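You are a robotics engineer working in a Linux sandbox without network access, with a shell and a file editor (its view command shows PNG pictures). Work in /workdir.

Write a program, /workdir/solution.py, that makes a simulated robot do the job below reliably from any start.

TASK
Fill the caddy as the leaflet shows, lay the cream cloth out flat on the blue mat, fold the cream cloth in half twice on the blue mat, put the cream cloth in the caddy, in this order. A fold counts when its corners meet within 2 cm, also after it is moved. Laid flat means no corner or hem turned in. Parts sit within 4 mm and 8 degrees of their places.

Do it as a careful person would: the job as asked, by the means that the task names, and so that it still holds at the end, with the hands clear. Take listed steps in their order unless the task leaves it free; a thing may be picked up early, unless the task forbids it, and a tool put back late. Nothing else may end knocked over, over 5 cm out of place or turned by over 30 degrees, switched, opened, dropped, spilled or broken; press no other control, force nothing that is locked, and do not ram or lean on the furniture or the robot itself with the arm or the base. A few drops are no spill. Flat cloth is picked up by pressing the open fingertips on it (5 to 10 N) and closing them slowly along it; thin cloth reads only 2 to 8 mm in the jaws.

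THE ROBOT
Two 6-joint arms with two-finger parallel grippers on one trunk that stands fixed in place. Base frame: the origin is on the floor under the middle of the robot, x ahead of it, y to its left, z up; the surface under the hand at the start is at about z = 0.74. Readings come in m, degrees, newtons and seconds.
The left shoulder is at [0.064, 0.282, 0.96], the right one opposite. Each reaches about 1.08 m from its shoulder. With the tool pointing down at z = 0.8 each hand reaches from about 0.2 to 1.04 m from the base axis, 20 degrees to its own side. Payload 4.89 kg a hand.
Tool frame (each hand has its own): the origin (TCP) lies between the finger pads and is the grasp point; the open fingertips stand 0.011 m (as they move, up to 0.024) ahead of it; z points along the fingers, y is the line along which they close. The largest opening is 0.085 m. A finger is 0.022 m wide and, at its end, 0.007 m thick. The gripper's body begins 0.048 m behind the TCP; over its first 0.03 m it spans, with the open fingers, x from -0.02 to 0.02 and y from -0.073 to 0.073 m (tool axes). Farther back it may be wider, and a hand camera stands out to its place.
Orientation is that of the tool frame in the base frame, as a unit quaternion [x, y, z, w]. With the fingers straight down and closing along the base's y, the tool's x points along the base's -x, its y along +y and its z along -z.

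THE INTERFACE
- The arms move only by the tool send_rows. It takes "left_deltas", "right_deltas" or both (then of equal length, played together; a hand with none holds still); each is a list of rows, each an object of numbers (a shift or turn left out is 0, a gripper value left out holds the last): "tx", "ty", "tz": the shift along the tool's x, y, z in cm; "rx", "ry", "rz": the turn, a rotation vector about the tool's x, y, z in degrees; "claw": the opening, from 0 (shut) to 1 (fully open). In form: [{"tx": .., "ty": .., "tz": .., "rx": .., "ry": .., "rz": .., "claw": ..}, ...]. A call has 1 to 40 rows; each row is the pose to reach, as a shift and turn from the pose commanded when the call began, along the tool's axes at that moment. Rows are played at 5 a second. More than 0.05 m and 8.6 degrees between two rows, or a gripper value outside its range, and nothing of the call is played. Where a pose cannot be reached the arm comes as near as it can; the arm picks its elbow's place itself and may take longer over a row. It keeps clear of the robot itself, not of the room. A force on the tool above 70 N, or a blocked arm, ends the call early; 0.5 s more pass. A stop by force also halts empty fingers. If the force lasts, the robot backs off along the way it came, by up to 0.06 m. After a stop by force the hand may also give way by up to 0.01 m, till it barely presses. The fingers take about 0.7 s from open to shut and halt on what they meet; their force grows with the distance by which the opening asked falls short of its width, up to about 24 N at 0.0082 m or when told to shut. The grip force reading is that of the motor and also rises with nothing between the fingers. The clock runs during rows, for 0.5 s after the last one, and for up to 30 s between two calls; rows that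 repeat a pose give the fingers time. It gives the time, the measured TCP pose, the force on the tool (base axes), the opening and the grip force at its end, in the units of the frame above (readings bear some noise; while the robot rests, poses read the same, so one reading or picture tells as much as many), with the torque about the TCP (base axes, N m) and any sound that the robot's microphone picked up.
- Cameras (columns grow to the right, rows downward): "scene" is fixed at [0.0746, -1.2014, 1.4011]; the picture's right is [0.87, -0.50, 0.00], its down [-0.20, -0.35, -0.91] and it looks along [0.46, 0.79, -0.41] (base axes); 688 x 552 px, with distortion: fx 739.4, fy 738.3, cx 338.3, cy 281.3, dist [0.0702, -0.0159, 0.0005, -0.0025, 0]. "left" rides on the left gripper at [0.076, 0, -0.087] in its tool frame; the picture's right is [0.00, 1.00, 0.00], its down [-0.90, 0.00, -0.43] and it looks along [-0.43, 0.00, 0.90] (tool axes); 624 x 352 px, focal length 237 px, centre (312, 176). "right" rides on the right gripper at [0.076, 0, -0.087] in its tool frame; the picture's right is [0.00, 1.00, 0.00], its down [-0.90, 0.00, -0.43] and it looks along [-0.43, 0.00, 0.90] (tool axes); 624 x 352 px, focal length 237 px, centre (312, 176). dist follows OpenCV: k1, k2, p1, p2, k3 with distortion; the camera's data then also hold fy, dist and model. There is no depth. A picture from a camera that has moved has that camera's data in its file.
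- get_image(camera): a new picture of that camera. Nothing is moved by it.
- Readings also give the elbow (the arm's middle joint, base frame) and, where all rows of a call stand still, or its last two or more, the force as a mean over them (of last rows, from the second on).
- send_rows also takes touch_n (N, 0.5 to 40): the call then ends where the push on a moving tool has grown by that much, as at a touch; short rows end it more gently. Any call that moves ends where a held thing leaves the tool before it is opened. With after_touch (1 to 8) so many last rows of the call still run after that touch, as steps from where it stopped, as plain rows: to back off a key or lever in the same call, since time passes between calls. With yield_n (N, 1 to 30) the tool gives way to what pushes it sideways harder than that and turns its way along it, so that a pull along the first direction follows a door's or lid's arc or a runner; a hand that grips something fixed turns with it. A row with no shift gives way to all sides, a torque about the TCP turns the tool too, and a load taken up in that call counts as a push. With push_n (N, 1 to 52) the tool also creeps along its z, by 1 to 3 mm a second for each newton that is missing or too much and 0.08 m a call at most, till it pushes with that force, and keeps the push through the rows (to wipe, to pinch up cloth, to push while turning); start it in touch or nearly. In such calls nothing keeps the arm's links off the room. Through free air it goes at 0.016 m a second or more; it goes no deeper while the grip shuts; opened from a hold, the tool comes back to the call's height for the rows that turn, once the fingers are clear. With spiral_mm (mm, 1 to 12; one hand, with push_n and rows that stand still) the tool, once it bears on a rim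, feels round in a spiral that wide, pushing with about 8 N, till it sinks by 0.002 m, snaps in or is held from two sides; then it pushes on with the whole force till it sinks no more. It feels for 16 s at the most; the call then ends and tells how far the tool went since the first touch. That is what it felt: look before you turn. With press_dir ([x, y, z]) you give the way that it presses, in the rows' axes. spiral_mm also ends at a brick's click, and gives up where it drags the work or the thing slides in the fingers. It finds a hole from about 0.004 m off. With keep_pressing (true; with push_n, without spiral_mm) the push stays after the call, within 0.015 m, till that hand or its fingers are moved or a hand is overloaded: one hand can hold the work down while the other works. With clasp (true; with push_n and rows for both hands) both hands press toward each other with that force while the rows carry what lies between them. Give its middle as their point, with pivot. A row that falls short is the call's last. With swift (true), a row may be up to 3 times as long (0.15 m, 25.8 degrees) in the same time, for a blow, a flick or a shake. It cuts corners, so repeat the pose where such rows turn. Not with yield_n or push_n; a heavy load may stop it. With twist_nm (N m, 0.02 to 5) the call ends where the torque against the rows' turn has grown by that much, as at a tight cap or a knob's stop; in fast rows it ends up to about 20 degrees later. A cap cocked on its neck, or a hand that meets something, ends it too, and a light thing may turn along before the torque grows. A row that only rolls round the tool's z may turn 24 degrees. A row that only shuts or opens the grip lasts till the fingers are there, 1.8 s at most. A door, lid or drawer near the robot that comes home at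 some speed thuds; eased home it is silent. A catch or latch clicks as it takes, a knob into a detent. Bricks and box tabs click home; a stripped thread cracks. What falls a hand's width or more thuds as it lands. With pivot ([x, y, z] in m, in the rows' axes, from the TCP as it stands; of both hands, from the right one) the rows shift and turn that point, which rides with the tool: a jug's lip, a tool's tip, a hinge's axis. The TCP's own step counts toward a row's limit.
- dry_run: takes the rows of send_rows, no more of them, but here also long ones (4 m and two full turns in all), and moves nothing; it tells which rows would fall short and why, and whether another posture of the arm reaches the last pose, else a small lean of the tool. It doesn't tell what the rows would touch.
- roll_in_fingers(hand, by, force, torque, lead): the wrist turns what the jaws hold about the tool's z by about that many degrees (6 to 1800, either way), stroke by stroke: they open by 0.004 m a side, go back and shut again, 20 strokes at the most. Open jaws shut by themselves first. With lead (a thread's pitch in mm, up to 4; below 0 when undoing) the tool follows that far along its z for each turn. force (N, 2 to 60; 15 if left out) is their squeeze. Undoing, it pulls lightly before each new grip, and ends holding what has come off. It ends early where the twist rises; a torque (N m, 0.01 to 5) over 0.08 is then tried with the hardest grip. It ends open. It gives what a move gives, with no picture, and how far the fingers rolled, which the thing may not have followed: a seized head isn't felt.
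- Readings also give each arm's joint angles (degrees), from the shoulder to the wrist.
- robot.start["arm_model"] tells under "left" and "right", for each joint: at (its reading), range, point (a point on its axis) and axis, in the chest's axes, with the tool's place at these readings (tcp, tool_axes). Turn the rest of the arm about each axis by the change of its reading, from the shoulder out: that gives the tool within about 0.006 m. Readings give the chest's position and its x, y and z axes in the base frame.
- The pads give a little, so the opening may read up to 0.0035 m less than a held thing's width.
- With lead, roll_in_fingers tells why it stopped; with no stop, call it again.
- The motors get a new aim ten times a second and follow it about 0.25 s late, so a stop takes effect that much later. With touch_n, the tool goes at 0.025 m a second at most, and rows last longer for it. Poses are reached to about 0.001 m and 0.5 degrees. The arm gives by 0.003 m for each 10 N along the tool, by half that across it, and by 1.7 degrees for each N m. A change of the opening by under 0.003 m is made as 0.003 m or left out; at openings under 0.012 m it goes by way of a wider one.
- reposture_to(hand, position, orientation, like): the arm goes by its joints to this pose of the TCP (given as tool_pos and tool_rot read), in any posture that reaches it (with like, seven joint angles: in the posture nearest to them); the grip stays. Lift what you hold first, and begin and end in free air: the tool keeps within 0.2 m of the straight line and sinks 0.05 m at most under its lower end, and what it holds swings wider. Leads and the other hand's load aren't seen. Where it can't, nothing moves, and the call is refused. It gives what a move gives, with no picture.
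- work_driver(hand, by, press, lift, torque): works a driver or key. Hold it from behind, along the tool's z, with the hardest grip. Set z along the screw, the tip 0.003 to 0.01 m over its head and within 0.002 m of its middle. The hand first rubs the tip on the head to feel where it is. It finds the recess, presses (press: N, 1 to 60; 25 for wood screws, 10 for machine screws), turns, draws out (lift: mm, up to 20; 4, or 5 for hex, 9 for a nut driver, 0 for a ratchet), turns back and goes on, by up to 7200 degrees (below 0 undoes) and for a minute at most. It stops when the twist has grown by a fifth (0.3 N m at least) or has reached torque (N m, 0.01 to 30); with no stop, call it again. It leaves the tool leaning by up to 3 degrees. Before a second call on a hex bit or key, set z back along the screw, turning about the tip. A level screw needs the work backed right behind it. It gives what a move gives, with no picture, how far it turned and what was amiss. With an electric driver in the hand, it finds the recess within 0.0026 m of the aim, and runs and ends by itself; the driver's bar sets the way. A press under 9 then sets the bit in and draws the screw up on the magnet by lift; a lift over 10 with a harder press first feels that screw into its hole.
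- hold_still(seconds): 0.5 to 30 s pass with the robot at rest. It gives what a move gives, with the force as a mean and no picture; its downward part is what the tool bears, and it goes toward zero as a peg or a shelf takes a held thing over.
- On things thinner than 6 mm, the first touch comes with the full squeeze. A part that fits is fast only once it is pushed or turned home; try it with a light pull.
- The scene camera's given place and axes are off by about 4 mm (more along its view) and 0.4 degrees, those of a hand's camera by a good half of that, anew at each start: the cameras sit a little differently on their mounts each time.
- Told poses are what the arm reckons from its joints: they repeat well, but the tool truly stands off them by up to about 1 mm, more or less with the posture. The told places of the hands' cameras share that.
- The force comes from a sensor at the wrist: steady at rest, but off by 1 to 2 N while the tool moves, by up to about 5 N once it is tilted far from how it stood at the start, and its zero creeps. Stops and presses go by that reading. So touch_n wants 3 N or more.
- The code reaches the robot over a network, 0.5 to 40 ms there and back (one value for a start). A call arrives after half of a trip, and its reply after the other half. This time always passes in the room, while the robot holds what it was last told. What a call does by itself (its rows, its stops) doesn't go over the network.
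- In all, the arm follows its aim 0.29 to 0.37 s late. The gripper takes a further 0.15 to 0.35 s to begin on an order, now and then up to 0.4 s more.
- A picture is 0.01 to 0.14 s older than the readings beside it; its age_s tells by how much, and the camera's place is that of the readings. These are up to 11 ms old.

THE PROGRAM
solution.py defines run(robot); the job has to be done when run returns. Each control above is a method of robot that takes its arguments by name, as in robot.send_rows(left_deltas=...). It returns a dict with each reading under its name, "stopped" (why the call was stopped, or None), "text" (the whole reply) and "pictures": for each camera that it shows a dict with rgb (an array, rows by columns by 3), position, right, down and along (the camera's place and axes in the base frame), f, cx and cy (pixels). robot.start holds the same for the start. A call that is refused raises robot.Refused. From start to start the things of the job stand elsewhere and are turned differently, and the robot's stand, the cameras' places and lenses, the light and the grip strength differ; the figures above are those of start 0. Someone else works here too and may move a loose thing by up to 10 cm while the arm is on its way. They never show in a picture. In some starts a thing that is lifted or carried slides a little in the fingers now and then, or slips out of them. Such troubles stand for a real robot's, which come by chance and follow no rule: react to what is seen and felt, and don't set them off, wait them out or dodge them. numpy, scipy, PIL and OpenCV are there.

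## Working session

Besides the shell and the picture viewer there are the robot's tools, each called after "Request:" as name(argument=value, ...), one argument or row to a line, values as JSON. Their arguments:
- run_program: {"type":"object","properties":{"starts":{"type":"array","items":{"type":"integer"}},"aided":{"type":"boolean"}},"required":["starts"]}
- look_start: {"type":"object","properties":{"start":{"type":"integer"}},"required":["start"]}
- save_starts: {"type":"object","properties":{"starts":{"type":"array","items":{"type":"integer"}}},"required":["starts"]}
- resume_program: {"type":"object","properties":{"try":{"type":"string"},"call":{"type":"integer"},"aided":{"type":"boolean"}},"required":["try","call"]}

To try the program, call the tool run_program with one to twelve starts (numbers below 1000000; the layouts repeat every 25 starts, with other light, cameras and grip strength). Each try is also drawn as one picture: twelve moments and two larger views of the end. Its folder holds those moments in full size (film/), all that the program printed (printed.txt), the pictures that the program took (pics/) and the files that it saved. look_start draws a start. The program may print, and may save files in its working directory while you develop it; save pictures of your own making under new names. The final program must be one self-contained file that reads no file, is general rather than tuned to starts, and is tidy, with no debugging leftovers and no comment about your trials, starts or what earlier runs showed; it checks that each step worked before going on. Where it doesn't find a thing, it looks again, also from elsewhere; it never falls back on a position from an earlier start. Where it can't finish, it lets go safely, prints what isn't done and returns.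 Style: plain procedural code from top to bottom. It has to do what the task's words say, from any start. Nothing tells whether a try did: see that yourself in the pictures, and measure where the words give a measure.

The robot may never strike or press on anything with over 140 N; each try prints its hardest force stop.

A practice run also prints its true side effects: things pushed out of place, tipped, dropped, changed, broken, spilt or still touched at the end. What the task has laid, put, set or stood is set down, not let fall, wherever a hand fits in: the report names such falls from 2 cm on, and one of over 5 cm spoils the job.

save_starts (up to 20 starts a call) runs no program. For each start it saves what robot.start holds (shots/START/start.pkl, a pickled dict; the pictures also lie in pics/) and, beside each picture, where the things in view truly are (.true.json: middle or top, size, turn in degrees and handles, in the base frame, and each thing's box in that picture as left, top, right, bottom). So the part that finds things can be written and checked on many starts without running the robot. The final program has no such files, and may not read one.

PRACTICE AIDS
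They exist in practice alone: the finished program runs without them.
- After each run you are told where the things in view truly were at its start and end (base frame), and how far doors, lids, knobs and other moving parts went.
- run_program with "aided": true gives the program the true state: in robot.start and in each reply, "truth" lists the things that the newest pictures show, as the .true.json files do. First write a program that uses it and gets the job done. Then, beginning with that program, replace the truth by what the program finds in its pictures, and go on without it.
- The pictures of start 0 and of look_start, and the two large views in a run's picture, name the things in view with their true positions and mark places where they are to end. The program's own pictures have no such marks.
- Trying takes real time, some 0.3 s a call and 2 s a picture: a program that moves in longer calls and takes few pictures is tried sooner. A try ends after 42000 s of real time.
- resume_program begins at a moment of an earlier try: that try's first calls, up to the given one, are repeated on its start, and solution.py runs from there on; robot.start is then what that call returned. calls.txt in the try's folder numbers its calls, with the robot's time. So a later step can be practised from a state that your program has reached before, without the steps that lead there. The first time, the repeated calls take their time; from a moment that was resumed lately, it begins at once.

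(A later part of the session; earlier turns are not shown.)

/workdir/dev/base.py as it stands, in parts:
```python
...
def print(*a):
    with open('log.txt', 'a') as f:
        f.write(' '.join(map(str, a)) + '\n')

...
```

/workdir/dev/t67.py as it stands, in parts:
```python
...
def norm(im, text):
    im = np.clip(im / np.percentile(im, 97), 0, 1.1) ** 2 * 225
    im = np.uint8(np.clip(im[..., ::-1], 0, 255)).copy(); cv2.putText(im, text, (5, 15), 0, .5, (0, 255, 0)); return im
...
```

View /workdir/view/a.png

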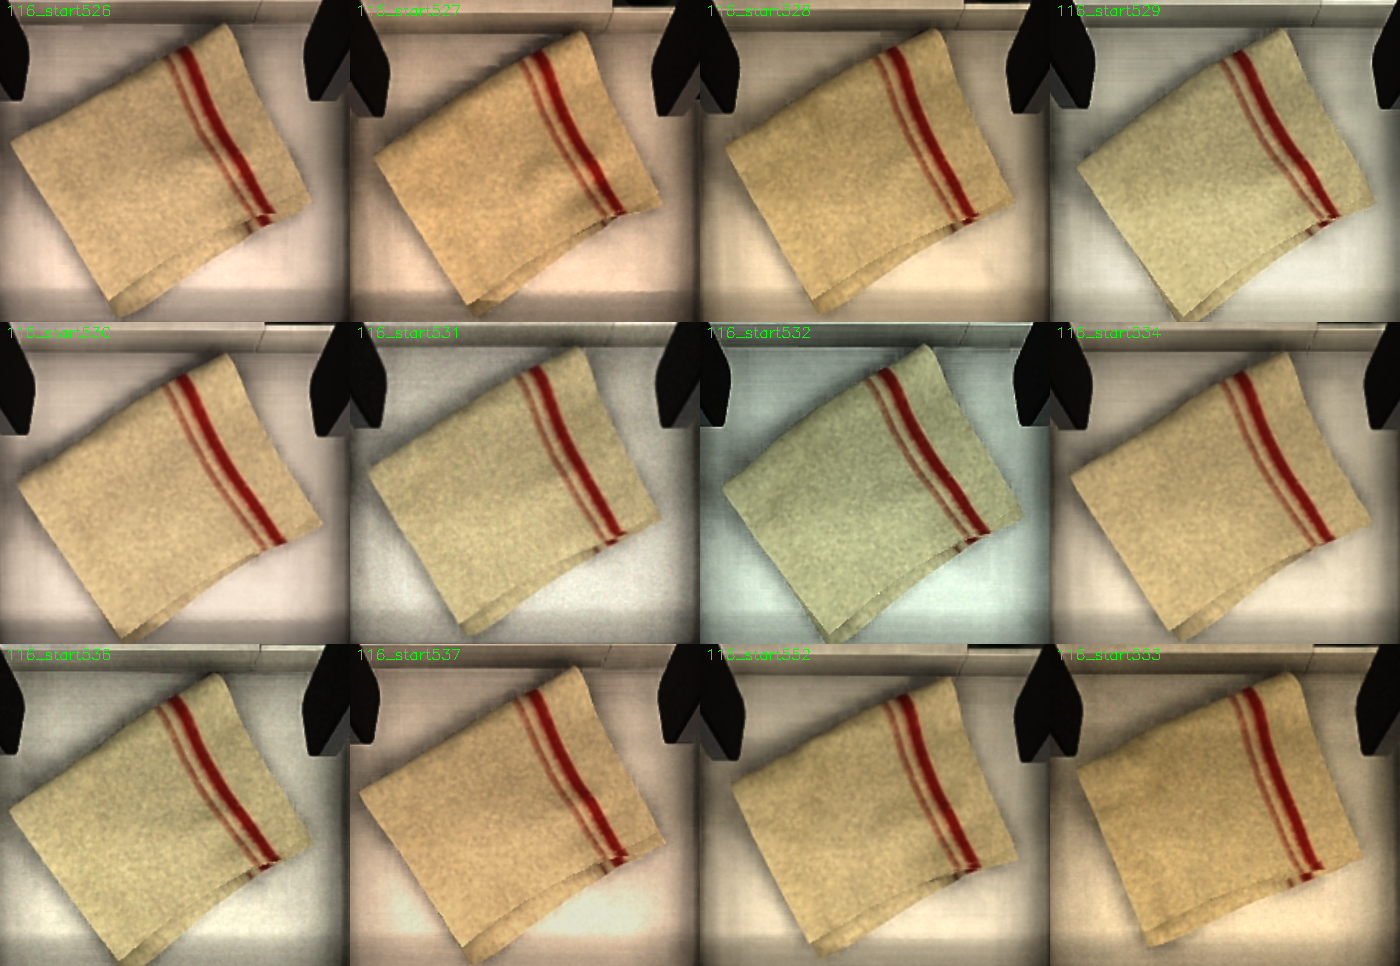

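View /workdir/view/b.png

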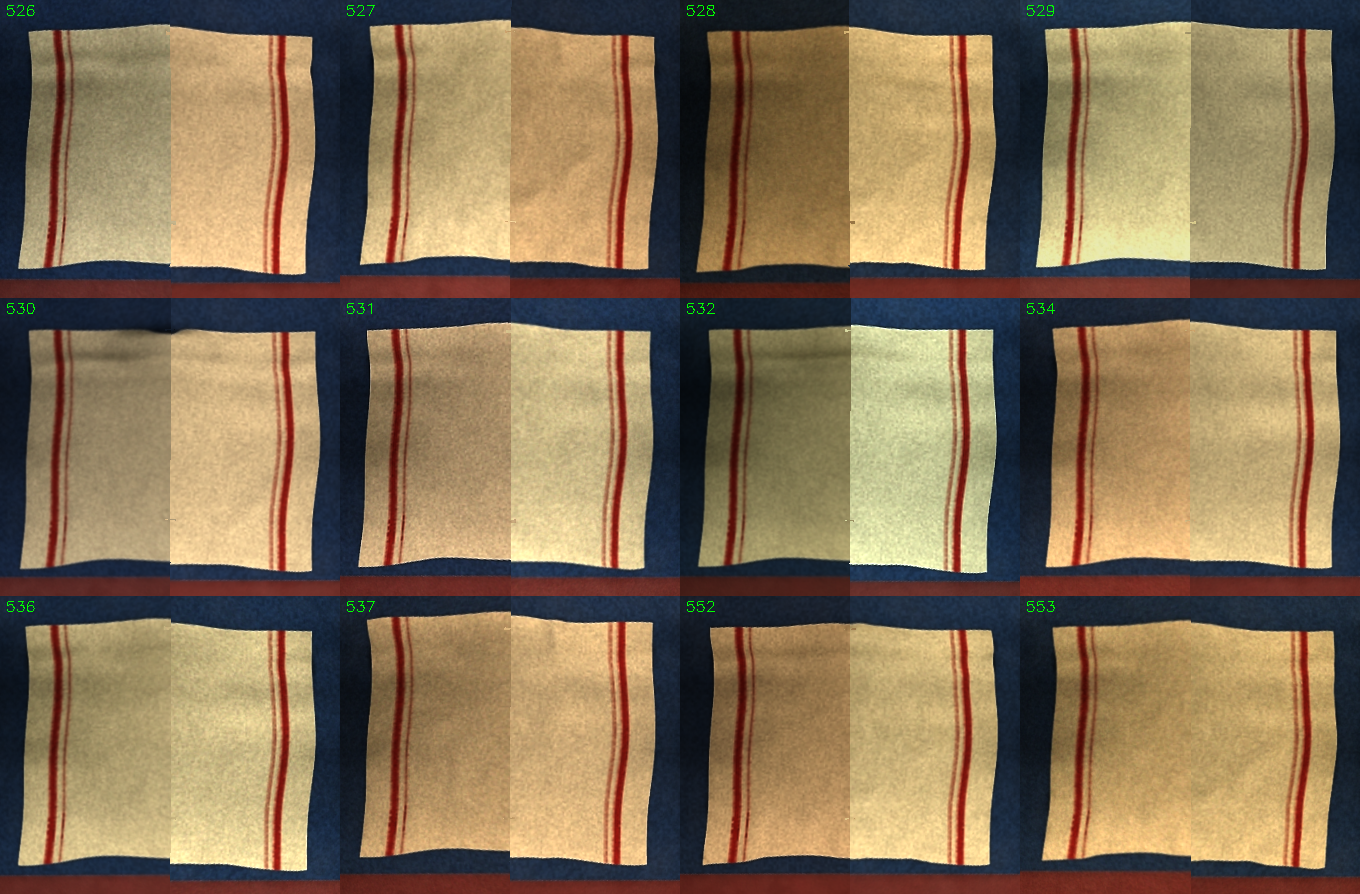

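```bash
cd /workdir && cat dev/t70.py; ls runs/116_start530 | head; ls runs/116_start530/pics | wc -l; cat runs/116_start530/printed.txt | head -40
```

```text
# t70.py RUN out: accepted flat state of a final build, from its pics (third-last left/right pair)
exec(open('/workdir/dev/lib.py').read())
flats = []
for d in sorted(glob.glob(f'/workdir/runs/{sys.argv[1]}_start*')):
    fs = sorted(glob.glob(d + '/pics/*.png'), key=lambda f: int(os.path.basename(f).split('_')[0]))
    n = lambda f: int(os.path.basename(f).split('_')[0])
    pairs = [(a, b) for a, b in zip(fs, fs[1:]) if 'left' in a and 'right' in b and n(b) == n(a) + 1]
    ps = [load(f) for f in pairs[-3]]
    mid = at((ps[0]['position'] + ps[1]['position']) / 2, MAT_Z)
    sc = 0.85
    pts = mid + grid(np.arange(0.15, -0.2, -0.001 / sc), np.arange(0.2, -0.2, -0.001 / sc), [0.001])[:, :, 0]
    im = [sample(p['rgb'], project(p, pts)) for p in ps]
    dist = [np.linalg.norm(pts - p['position'], axis=-1) + (sample(p['clear'], project(p, pts)) < .99) for p in ps]
    im = np.where((dist[0] < dist[1])[..., None], im[0], im[1])
    im = np.clip(im / np.percentile(im, 97), 0, 1.1) ** 2 * 225
    im = np.uint8(np.clip(im[..., ::-1], 0, 255)).copy(); cv2.putText(im, d[-3:], (5, 15), 0, .5, (0, 255, 0))
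    flats.append(im)
tile(flats, 4, sys.argv[2])
calls.txt
film
film.png
pics
printed.txt
solution.py
118
Done.
```

Request:
run_program(
  starts=[560,563,564,565,566,567,568,569,570,571,572,573],
)

```text
start 560: the program ran to its end; ended at 560 s after 276 calls; force stops 0; side effects: none; picture: runs/117_start560/film.png
truly, at the start (base frame, m): blue starch bottle middle [0.935, 0.313, 0.803], turned -83.0 degrees; yellow stain stick middle [0.968, 0.056, 0.786], turned -118.0 degrees; round clothes brush middle [0.963, 0.159, 0.793], turned -173.0 degrees; green lint roll middle [0.853, 0.287, 0.79], turned 57.0 degrees; orange stopper middle [0.831, 0.208, 0.752], turned -70.0 degrees; cream cloth middle [0.591, 0.257, 0.741], its own corners [[0.437, 0.417, 0.719], [0.464, 0.078, 0.741], [0.745, 0.101, 0.746], [0.709, 0.44, 0.741]], 100% lying open; blue mat top [0.675, -0.105, 0.744], turned -90.0 degrees; caddy top [0.623, -0.475, 0.744], turned -90.0 degrees; caddy middle [0.66, -0.475, 0.772], turned -90.0 degrees
truly, at the end (base frame, m): blue starch bottle middle [0.768, -0.381, 0.808], turned -38.0 degrees; yellow stain stick middle [0.769, -0.44, 0.791], turned -80.0 degrees; round clothes brush middle [0.768, -0.502, 0.798], turned -129.0 degrees; green lint roll middle [0.771, -0.566, 0.795], turned 90.0 degrees; orange stopper middle [0.771, -0.567, 0.843], turned -25.0 degrees; cream cloth middle [0.623, -0.471, 0.749], its own corners [[0.605, -0.579, 0.746], [0.612, -0.573, 0.747], [0.609, -0.571, 0.746], [0.601, -0.567, 0.746]], 27% lying open; blue mat top [0.675, -0.105, 0.744], turned -90.0 degrees; caddy top [0.623, -0.475, 0.744], turned -90.0 degrees; caddy middle [0.66, -0.475, 0.772], turned -90.0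 degrees; leaflet middle [1.0, -0.237, 0.873], turned -109.0 degrees
Trying again: the stopper is not in the fingers
Done.

start 563: the program ran to its end; ended at 499 s after 241 calls; force stops 0; side effects: none; picture: runs/117_start563/film.png
truly, at the start (base frame, m): blue starch bottle middle [0.734, 0.417, 0.803], turned 5.0 degrees; yellow stain stick middle [0.926, 0.233, 0.786], turned 152.0 degrees; round clothes brush middle [0.882, 0.06, 0.793], turned -159.0 degrees; green lint roll middle [0.746, 0.166, 0.79], turned 144.0 degrees; orange stopper middle [0.754, 0.285, 0.752], turned 64.0 degrees; cream cloth middle [0.527, 0.241, 0.74], its own corners [[0.391, 0.423, 0.729], [0.39, 0.082, 0.713], [0.656, 0.064, 0.745], [0.668, 0.405, 0.741]], 100% lying open; blue mat top [0.625, -0.105, 0.744], turned -90.0 degrees; caddy top [0.573, -0.475, 0.744], turned -90.0 degrees; caddy middle [0.61, -0.475, 0.772], turned -90.0 degrees; leaflet middle [0.963, -0.24, 0.873], turned -78.0 degrees
truly, at the end (base frame, m): blue starch bottle middle [0.717, -0.381, 0.808], turned 50.0 degrees; yellow stain stick middle [0.718, -0.441, 0.791], turned -168.0 degrees; round clothes brush middle [0.719, -0.502, 0.798], turned -114.0 degrees; green lint roll middle [0.721, -0.566, 0.795], turned -166.0 degrees; orange stopper middle [0.721, -0.567, 0.843], turned 108.0 degrees; cream cloth middle [0.577, -0.472, 0.749], its own corners [[0.553, -0.581, 0.746], [0.567, -0.576, 0.748], [0.565, -0.569, 0.746], [0.559, -0.57, 0.746]], 27% lying open; blue mat top [0.625, -0.105, 0.744], turned -90.0 degrees; caddy top [0.573, -0.475, 0.744], turned -90.0 degrees; caddy middle [0.61, -0.475, 0.772], turned -90.0 degrees; leaflet middle [0.963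, -0.24, 0.873], turned -78.0 degrees
Trying again: the stopper is not in the fingers
Done.

start 564: the program ran to its end; ended at 485 s after 227 calls; force stops 0; side effects: none; picture: runs/117_start564/film.png
truly, at the start (base frame, m): blue starch bottle middle [0.95, 0.272, 0.803], turned 148.0 degrees; yellow stain stick middle [0.709, 0.385, 0.786], turned 141.0 degrees; round clothes brush middle [0.723, 0.308, 0.794], turned -139.0 degrees; green lint roll middle [0.863, 0.305, 0.79], turned 80.0 degrees; orange stopper middle [0.772, 0.221, 0.752], turned 68.0 degrees; cream cloth middle [0.575, 0.284, 0.74], its own corners [[0.44, 0.448, 0.705], [0.443, 0.111, 0.733], [0.722, 0.126, 0.745], [0.696, 0.46, 0.741]], 99% lying open; blue mat top [0.675, -0.055, 0.744], turned -90.0 degrees; caddy top [0.623, -0.425, 0.744], turned -90.0 degrees
truly, at the end (base frame, m): blue starch bottle middle [0.768, -0.332, 0.808], turned -168.0 degrees; yellow stain stick middle [0.768, -0.391, 0.791], turned -174.0 degrees; round clothes brush middle [0.768, -0.452, 0.798], turned -94.0 degrees; green lint roll middle [0.771, -0.516, 0.795], turned 127.0 degrees; orange stopper middle [0.77, -0.517, 0.843], turned 113.0 degrees; cream cloth middle [0.63, -0.426, 0.75], its own corners [[0.606, -0.531, 0.753], [0.612, -0.525, 0.758], [0.609, -0.525, 0.752], [0.604, -0.523, 0.752]], 27% lying open; blue mat top [0.675, -0.055, 0.744], turned -90.0 degrees; caddy top [0.623, -0.425, 0.744], turned -90.0 degrees; caddy middle [0.66, -0.425, 0.772], turned -90.0 degrees
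Done.

start 565: the program ran to its end; ended at 452 s after 231 calls; force stops 0; side effects: none; picture: runs/117_start565/film.png
truly, at the start (base frame, m): blue starch bottle middle [0.714, 0.342, 0.803], turned -151.0 degrees; yellow stain stick middle [0.89, 0.136, 0.786], turned -57.0 degrees; round clothes brush middle [0.693, 0.441, 0.793], turned 14.0 degrees; green lint roll middle [0.846, 0.286, 0.79], turned -158.0 degrees; orange stopper middle [0.78, 0.184, 0.752], turned -115.0 degrees; cream cloth middle [0.564, 0.229, 0.739], its own corners [[0.443, 0.411, 0.71], [0.448, 0.07, 0.696], [0.693, 0.054, 0.745], [0.702, 0.389, 0.741]], 94% lying open; blue mat top [0.675, -0.105, 0.744], turned -90.0 degrees; caddy top [0.623, -0.475, 0.744], turned -90.0 degrees; caddy middle [0.66, -0.475, 0.772], turned -90.0 degrees; leaflet middle [1.017, -0.215, 0.873], turned -97.0 degrees
truly, at the end (base frame, m): blue starch bottle middle [0.768, -0.381, 0.808], turned -106.0 degrees; yellow stain stick middle [0.767, -0.442, 0.791], turned -9.0 degrees; round clothes brush middle [0.767, -0.502, 0.798], turned 58.0 degrees; green lint roll middle [0.771, -0.566, 0.795], turned -114.0 degrees; orange stopper middle [0.771, -0.566, 0.843], turned -70.0 degrees; cream cloth middle [0.628, -0.472, 0.749], its own corners [[0.609, -0.577, 0.746], [0.616, -0.572, 0.748], [0.611, -0.573, 0.746], [0.604, -0.568, 0.747]], 27% lying open; blue mat top [0.675, -0.105, 0.744], turned -90.0 degrees; caddy top [0.623, -0.475, 0.744], turned -90.0 degrees; caddy middle [0.66, -0.475, 0.772], turned -90.0 degrees
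Done.

start 566: the program ran to its end; ended at 503 s after 247 calls; force stops 0; side effects: none; picture: runs/117_start566/film.png
truly, at the start (base frame, m): blue starch bottle middle [0.666, 0.182, 0.803], turned -107.0 degrees; yellow stain stick middle [0.9, 0.141, 0.786], turned -97.0 degrees; round clothes brush middle [0.694, 0.106, 0.793], turned 63.0 degrees; green lint roll middle [0.816, 0.159, 0.79], turned 112.0 degrees; orange stopper middle [0.673, 0.359, 0.752], turned -168.0 degrees; cream cloth middle [0.527, 0.213, 0.741], its own corners [[0.398, 0.401, 0.739], [0.39, 0.061, 0.714], [0.655, 0.049, 0.746], [0.656, 0.346, 0.771]], 95% lying open; blue mat top [0.625, -0.155, 0.744], turned -90.0 degrees; caddy top [0.573, -0.525, 0.744], turned -90.0 degrees; caddy middle [0.61, -0.525, 0.772], turned -90.0 degrees
truly, at the end (base frame, m): blue starch bottle middle [0.718, -0.432, 0.808], turned -62.0 degrees; yellow stain stick middle [0.718, -0.49, 0.791], turned -52.0 degrees; round clothes brush middle [0.719, -0.552, 0.798], turned 107.0 degrees; green lint roll middle [0.721, -0.616, 0.795], turned 162.0 degrees; orange stopper middle [0.721, -0.616, 0.843], turned -122.0 degrees; cream cloth middle [0.579, -0.524, 0.749], its own corners [[0.554, -0.63, 0.747], [0.562, -0.625, 0.749], [0.555, -0.621, 0.746], [0.555, -0.621, 0.747]], 26% lying open; blue mat top [0.625, -0.155, 0.744], turned -90.0 degrees; caddy top [0.573, -0.525, 0.744], turned -90.0 degrees; caddy middle [0.61, -0.525, 0.772], turned -90.0 degrees; leaflet middle [0.971, -0.317, 0.873], turned -92.0 degrees
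Done.

start 567: the program ran to its end; ended at 477 s after 229 calls; force stops 0; side effects: none; picture: runs/117_start567/film.png
truly, at the start (base frame, m): blue starch bottle middle [0.802, 0.309, 0.803], turned -172.0 degrees; yellow stain stick middle [0.894, 0.201, 0.786], turned -50.0 degrees; round clothes brush middle [0.726, 0.41, 0.793], turned 76.0 degrees; green lint roll middle [0.984, 0.277, 0.79], turned -79.0 degrees; orange stopper middle [0.809, 0.492, 0.752], turned 43.0 degrees; cream cloth middle [0.567, 0.41, 0.739], its own corners [[0.444, 0.597, 0.721], [0.445, 0.26, 0.693], [0.688, 0.229, 0.745], [0.715, 0.568, 0.741]], 96% lying open; blue mat top [0.675, 0.045, 0.744], turned -90.0 degrees; caddy top [0.623, -0.325, 0.744], turned -90.0 degrees; caddy middle [0.66, -0.325, 0.772], turned -90.0 degrees
truly, at the end (base frame, m): blue starch bottle middle [0.768, -0.232, 0.808], turned -126.0 degrees; yellow stain stick middle [0.768, -0.29, 0.791], turned -5.0 degrees; round clothes brush middle [0.768, -0.352, 0.798], turned 121.0 degrees; green lint roll middle [0.771, -0.416, 0.795], turned -33.0 degrees; orange stopper middle [0.771, -0.416, 0.843], turned 87.0 degrees; cream cloth middle [0.628, -0.323, 0.749], its own corners [[0.61, -0.428, 0.746], [0.616, -0.424, 0.747], [0.61, -0.423, 0.746], [0.605, -0.419, 0.747]], 26% lying open; blue mat top [0.675, 0.045, 0.744], turned -90.0 degrees; caddy top [0.623, -0.325, 0.744], turned -90.0 degrees; caddy middle [0.66, -0.325, 0.772], turned -90.0 degrees
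Done.

start 568: the program ran to its end; ended at 503 s after 250 calls; force stops 0; side effects: none; picture: runs/117_start568/film.png
truly, at the start (base frame, m): blue starch bottle middle [0.941, 0.137, 0.803], turned 56.0 degrees; yellow stain stick middle [0.891, 0.354, 0.786], turned -137.0 degrees; round clothes brush middle [0.9, 0.267, 0.793], turned 124.0 degrees; green lint roll middle [0.96, 0.353, 0.79], turned 3.0 degrees; orange stopper middle [0.848, 0.174, 0.752], turned -172.0 degrees; cream cloth middle [0.668, 0.247, 0.739], its own corners [[0.544, 0.43, 0.715], [0.547, 0.09, 0.698], [0.795, 0.07, 0.745], [0.809, 0.411, 0.741]], 96% lying open; blue mat top [0.775, -0.105, 0.744], turned -90.0 degrees; caddy top [0.723, -0.475, 0.744], turned -90.0 degrees; caddy middle [0.76, -0.475, 0.772], turned -90.0 degrees
truly, at the end (base frame, m): blue starch bottle middle [0.868, -0.382, 0.808], turned 101.0 degrees; yellow stain stick middle [0.869, -0.441, 0.791], turned -80.0 degrees; round clothes brush middle [0.868, -0.502, 0.798], turned 170.0 degrees; green lint roll middle [0.871, -0.566, 0.795], turned 54.0 degrees; orange stopper middle [0.871, -0.566, 0.843], turned -128.0 degrees; cream cloth middle [0.726, -0.474, 0.749], its own corners [[0.708, -0.58, 0.746], [0.716, -0.574, 0.748], [0.71, -0.574, 0.746], [0.703, -0.57, 0.746]], 27% lying open; blue mat top [0.775, -0.105, 0.744], turned -90.0 degrees; caddy top [0.723, -0.475, 0.744], turned -90.0 degrees; caddy middle [0.76, -0.475, 0.772], turned -90.0 degrees
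Trying again: stopped in row 11 (right hand): the held thing left the tool; the commanded pose is now the measured one
Trying again: stopped in row 6 (left hand): the held thing left the tool; the commanded pose is now the measured one
Trying again: stopped in row 10 (left hand): the held thing left the tool; the commanded pose is now the measured one
Done.

start 569: the program ran to its end; ended at 468 s after 227 calls; force stops 0; side effects: none; picture: runs/117_start569/film.png
truly, at the start (base frame, m): blue starch bottle middle [0.736, 0.338, 0.803], turned -90.0 degrees; yellow stain stick middle [0.876, 0.411, 0.786], turned -161.0 degrees; round clothes brush middle [0.854, 0.477, 0.793], turned -178.0 degrees; green lint roll middle [0.921, 0.26, 0.79], turned 116.0 degrees; orange stopper middle [0.846, 0.32, 0.752], turned -107.0 degrees; cream cloth middle [0.581, 0.38, 0.74], its own corners [[0.441, 0.552, 0.717], [0.444, 0.213, 0.737], [0.723, 0.219, 0.741], [0.71, 0.551, 0.741]], 100% lying open; blue mat top [0.675, -0.005, 0.744], turned -90.0 degrees; caddy top [0.623, -0.375, 0.744], turned -90.0 degrees; caddy middle [0.66, -0.375, 0.772], turned -90.0 degrees; leaflet middle [1.027, -0.041, 0.873], turned -98.0 degrees
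truly, at the end (base frame, m): blue starch bottle middle [0.768, -0.282, 0.808], turned -45.0 degrees; yellow stain stick middle [0.768, -0.34, 0.791], turned -116.0 degrees; round clothes brush middle [0.768, -0.402, 0.798], turned -134.0 degrees; green lint roll middle [0.771, -0.466, 0.795], turned 162.0 degrees; orange stopper middle [0.771, -0.467, 0.843], turned -62.0 degrees; cream cloth middle [0.626, -0.372, 0.749], its own corners [[0.614, -0.477, 0.746], [0.621, -0.474, 0.748], [0.614, -0.473, 0.746], [0.611, -0.472, 0.746]], 27% lying open; blue mat top [0.675, -0.005, 0.744], turned -90.0 degrees; caddy top [0.623, -0.375, 0.744], turned -90.0 degrees; caddy middle [0.66, -0.375, 0.772], turned -90.0 degrees
Done.

start 570: the program ran to its end; ended at 456 s after 220 calls; force stops 0; side effects: none; picture: runs/117_start570/film.png
truly, at the start (base frame, m): blue starch bottle middle [0.93, 0.282, 0.803], turned 66.0 degrees; yellow stain stick middle [0.836, 0.348, 0.786], turned -12.0 degrees; round clothes brush middle [1.017, 0.3, 0.793], turned 179.0 degrees; green lint roll middle [0.861, 0.459, 0.79], turned 57.0 degrees; orange stopper middle [0.775, 0.333, 0.752], turned 77.0 degrees; cream cloth middle [0.623, 0.387, 0.74], its own corners [[0.493, 0.566, 0.716], [0.491, 0.226, 0.713], [0.757, 0.215, 0.745], [0.761, 0.555, 0.741]], 100% lying open; blue mat top [0.725, 0.045, 0.744], turned -90.0 degrees; caddy top [0.673, -0.325, 0.744], turned -90.0 degrees; caddy middle [0.71, -0.325, 0.772], turned -90.0 degrees
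truly, at the end (base frame, m): blue starch bottle middle [0.818, -0.232, 0.808], turned 111.0 degrees; yellow stain stick middle [0.818, -0.29, 0.791], turned 33.0 degrees; round clothes brush middle [0.818, -0.352, 0.798], turned -136.0 degrees; green lint roll middle [0.821, -0.416, 0.795], turned 101.0 degrees; orange stopper middle [0.821, -0.416, 0.843], turned 122.0 degrees; cream cloth middle [0.68, -0.322, 0.749], its own corners [[0.658, -0.425, 0.747], [0.669, -0.421, 0.748], [0.661, -0.424, 0.746], [0.652, -0.419, 0.746]], 27% lying open; blue mat top [0.725, 0.045, 0.744], turned -90.0 degrees; caddy top [0.673, -0.325, 0.744], turned -90.0 degrees; caddy middle [0.71, -0.325, 0.772], turned -90.0 degrees
Done.

start 571: the program ran to its end; ended at 564 s after 268 calls; force stops 0; side effects: none; picture: runs/117_start571/film.png
truly, at the start (base frame, m): blue starch bottle middle [0.934, 0.172, 0.803], turned -62.0 degrees; yellow stain stick middle [0.771, 0.436, 0.786], turned -109.0 degrees; round clothes brush middle [0.698, 0.218, 0.793], turned 28.0 degrees; green lint roll middle [0.957, 0.076, 0.79], turned -91.0 degrees; orange stopper middle [0.595, 0.416, 0.752], turned 158.0 degrees; cream cloth middle [0.522, 0.228, 0.74], its own corners [[0.395, 0.409, 0.717], [0.393, 0.069, 0.707], [0.652, 0.051, 0.745], [0.663, 0.393, 0.741]], 99% lying open; blue mat top [0.625, -0.105, 0.744], turned -90.0 degrees; caddy top [0.573, -0.475, 0.744], turned -90.0 degrees
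truly, at the end (base frame, m): blue starch bottle middle [0.718, -0.382, 0.808], turned -17.0 degrees; yellow stain stick middle [0.718, -0.441, 0.791], turned -63.0 degrees; round clothes brush middle [0.718, -0.502, 0.798], turned 73.0 degrees; green lint roll middle [0.721, -0.566, 0.795], turned -46.0 degrees; orange stopper middle [0.721, -0.566, 0.843], turned -157.0 degrees; cream cloth middle [0.574, -0.473, 0.748], its own corners [[0.553, -0.579, 0.748], [0.562, -0.576, 0.75], [0.559, -0.571, 0.746], [0.559, -0.572, 0.747]], 27% lying open; blue mat top [0.625, -0.105, 0.744], turned -90.0 degrees; caddy top [0.573, -0.475, 0.744], turned -90.0 degrees; caddy middle [0.61, -0.475, 0.772], turned -90.0 degrees; leaflet middle [0.954, -0.219, 0.873], turned -91.0 degrees
Done.

start 572: the program ran to its end; ended at 465 s after 229 calls; force stops 0; side effects: none; picture: runs/117_start572/film.png
truly, at the start (base frame, m): blue starch bottle middle [0.719, 0.116, 0.803], turned -119.0 degrees; yellow stain stick middle [0.725, 0.19, 0.786], turned -103.0 degrees; round clothes brush middle [0.732, 0.266, 0.793], turned 7.0 degrees; green lint roll middle [0.911, 0.003, 0.79], turned 108.0 degrees; orange stopper middle [0.818, 0.143, 0.752], turned -146.0 degrees; cream cloth middle [0.53, 0.192, 0.74], its own corners [[0.394, 0.366, 0.717], [0.391, 0.026, 0.73], [0.669, 0.022, 0.745], [0.664, 0.364, 0.741]], 100% lying open; blue mat top [0.625, -0.155, 0.744], turned -90.0 degrees; caddy top [0.573, -0.525, 0.744], turned -90.0 degrees; leaflet middle [0.933, -0.306, 0.873], turned -102.0 degrees; caddy middle [0.61, -0.525, 0.772], turned -90.0 degrees
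truly, at the end (base frame, m): blue starch bottle middle [0.718, -0.431, 0.808], turned -74.0 degrees; yellow stain stick middle [0.718, -0.491, 0.791], turned -59.0 degrees; round clothes brush middle [0.718, -0.552, 0.798], turned 50.0 degrees; green lint roll middle [0.721, -0.616, 0.795], turned 162.0 degrees; orange stopper middle [0.72, -0.615, 0.843], turned -101.0 degrees; cream cloth middle [0.579, -0.524, 0.749], its own corners [[0.56, -0.628, 0.747], [0.566, -0.624, 0.748], [0.56, -0.623, 0.746], [0.559, -0.622, 0.746]], 27% lying open; blue mat top [0.625, -0.155, 0.744], turned -90.0 degrees; caddy top [0.573, -0.525, 0.744], turned -90.0 degrees; caddy middle [0.61, -0.525, 0.772], turned -90.0 degrees; leaflet middle [0.933, -0.306, 0.873], turned -102.0 degrees
Trying again: stopped in row 9 (left hand): the held thing left the tool; the commanded pose is now the measured one
Trying again: the lint roll is no longer there
Done.

start 573: the program ran to its end; ended at 478 s after 228 calls; force stops 0; side effects: none; picture: runs/117_start573/film.png
truly, at the start (base frame, m): blue starch bottle middle [0.879, 0.109, 0.803], turned -104.0 degrees; yellow stain stick middle [0.759, 0.112, 0.786], turned -170.0 degrees; round clothes brush middle [0.841, 0.229, 0.793], turned -68.0 degrees; green lint roll middle [0.761, 0.268, 0.79], turned -176.0 degrees; orange stopper middle [0.775, 0.203, 0.752], turned -92.0 degrees; cream cloth middle [0.564, 0.19, 0.738], its own corners [[0.446, 0.36, 0.695], [0.443, 0.02, 0.711], [0.706, 0.024, 0.745], [0.69, 0.365, 0.741]], 95% lying open; blue mat top [0.675, -0.155, 0.744], turned -90.0 degrees; caddy top [0.623, -0.525, 0.744], turned -90.0 degrees; caddy middle [0.66, -0.525,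 0.772], turned -90.0 degrees
truly, at the end (base frame, m): blue starch bottle middle [0.768, -0.431, 0.808], turned -60.0 degrees; yellow stain stick middle [0.768, -0.491, 0.791], turned -120.0 degrees; round clothes brush middle [0.768, -0.552, 0.798], turned -24.0 degrees; green lint roll middle [0.771, -0.616, 0.795], turned -126.0 degrees; orange stopper middle [0.771, -0.616, 0.843], turned -47.0 degrees; cream cloth middle [0.625, -0.525, 0.751], its own corners [[0.594, -0.628, 0.746], [0.6, -0.628, 0.761], [0.614, -0.621, 0.746], [0.6, -0.616, 0.754]], 26% lying open; blue mat top [0.675, -0.155, 0.744], turned -90.0 degrees; caddy top [0.623, -0.525, 0.744], turned -90.0 degrees; caddy middle [0.66, -0.525, 0.772], turned -90.0 degrees; leaflet middle [0.978, -0.303, 0.873], turned -100.0 degrees
Done.
```

```bash
cd /workdir && python3 - <<'E'
import numpy as np, itertools
C={560:[[0.605, -0.579, 0.746], [0.612, -0.573, 0.747], [0.609, -0.571, 0.746], [0.601, -0.567, 0.746]],
563:[[0.553, -0.581, 0.746], [0.567, -0.576, 0.748], [0.565, -0.569, 0.746], [0.559, -0.57, 0.746]],
564:[[0.606, -0.531, 0.753], [0.612, -0.525, 0.758], [0.609, -0.525, 0.752], [0.604, -0.523, 0.752]],
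565:[[0.609, -0.577, 0.746], [0.616, -0.572, 0.748], [0.611, -0.573, 0.746], [0.604, -0.568, 0.747]],
566:[[0.554, -0.63, 0.747], [0.562, -0.625, 0.749], [0.555, -0.621, 0.746], [0.555, -0.621, 0.747]],
567:[[0.61, -0.428, 0.746], [0.616, -0.424, 0.747], [0.61, -0.423, 0.746], [0.605, -0.419, 0.747]],
568:[[0.708, -0.58, 0.746], [0.716, -0.574, 0.748], [0.71, -0.574, 0.746], [0.703, -0.57, 0.746]],
569:[[0.614, -0.477, 0.746], [0.621, -0.474, 0.748], [0.614, -0.473, 0.746], [0.611, -0.472, 0.746]],
570:[[0.658, -0.425, 0.747], [0.669, -0.421, 0.748], [0.661, -0.424, 0.746], [0.652, -0.419, 0.746]],
571:[[0.553, -0.579, 0.748], [0.562, -0.576, 0.75], [0.559, -0.571, 0.746], [0.559, -0.572, 0.747]],
572:[[0.56, -0.628, 0.747], [0.566, -0.624, 0.748], [0.56, -0.623, 0.746], [0.559, -0.622, 0.746]],
573:[[0.594, -0.628, 0.746], [0.6, -0.628, 0.761], [0.614, -0.621, 0.746], [0.6, -0.616, 0.754]]}
for k,c in C.items():
    c=np.array(c); print(k, [round(1e3*np.linalg.norm(c[i]-c[j]),1) for i,j in itertools.combinations(range(4),2)], round(1e3*max(np.linalg.norm(c[i]-c[j]) for i,j in itertools.combinations(range(4),2)),1))
E
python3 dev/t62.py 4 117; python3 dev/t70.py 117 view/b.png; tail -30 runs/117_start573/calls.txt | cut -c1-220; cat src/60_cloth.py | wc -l
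```

```text
560 [np.float64(9.3), np.float64(8.9), np.float64(12.6), np.float64(3.7), np.float64(12.6), np.float64(8.9)] 12.6
563 [np.float64(15.0), np.float64(17.0), np.float64(12.5), np.float64(7.5), np.float64(10.2), np.float64(6.1)] 17.0
564 [np.float64(9.8), np.float64(6.8), np.float64(8.3), np.float64(6.7), np.float64(10.2), np.float64(5.4)] 10.2
565 [np.float64(8.8), np.float64(4.5), np.float64(10.3), np.float64(5.5), np.float64(12.7), np.float64(8.7)] 12.7
566 [np.float64(9.6), np.float64(9.1), np.float64(9.1), np.float64(8.6), np.float64(8.3), np.float64(1.0)] 9.6
567 [np.float64(7.3), np.float64(5.0), np.float64(10.3), np.float64(6.2), np.float64(12.1), np.float64(6.5)] 12.1
568 [np.float64(10.2), np.float64(6.3), np.float64(11.2), np.float64(6.3), np.float64(13.7), np.float64(8.1)] 13.7
569 [np.float64(7.9), np.float64(4.0), np.float64(5.8), np.float64(7.3), np.float64(10.4), np.float64(3.2)] 10.4
570 [np.float64(11.7), np.float64(3.3), np.float64(8.5), np.float64(8.8), np.float64(17.2), np.float64(10.3)] 17.2
571 [np.float64(9.7), np.float64(10.2), np.float64(9.3), np.float64(7.1), np.float64(5.8), np.float64(1.4)] 10.2
572 [np.float64(7.3), np.float64(5.1), np.float64(6.2), np.float64(6.4), np.float64(7.5), np.float64(1.4)] 7.5
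573 [np.float64(16.2), np.float64(21.2), np.float64(15.6), np.float64(21.7), np.float64(13.9), np.float64(16.9)] 21.7
199 397.8 s send_rows
200 400.5 s send_rows
201 404.8 s send_rows
202 404.9 s get_image
203 405.0 s get_image
204 409.1 s send_rows
205 409.2 s get_image
206 413.8 s send_rows
207 415.5 s send_rows
208 418.2 s send_rows
209 419.9 s send_rows
210 424.3 s send_rows
211 424.4 s get_image
212 429.1 s send_rows
213 430.6 s send_rows
214 433.8 s send_rows
215 435.5 s send_rows
216 440.0 s send_rows
217 440.0 s get_image
218 446.7 s send_rows
219 448.2 s send_rows
220 451.7 s send_rows
221 452.8 s send_rows
222 458.5 s send_rows
223 461.0 s send_rows
224 468.9 s send_rows
225 471.6 s send_rows
226 476.2 s send_rows
227 476.3 s get_image
228 478.1 s send_rows
412
```

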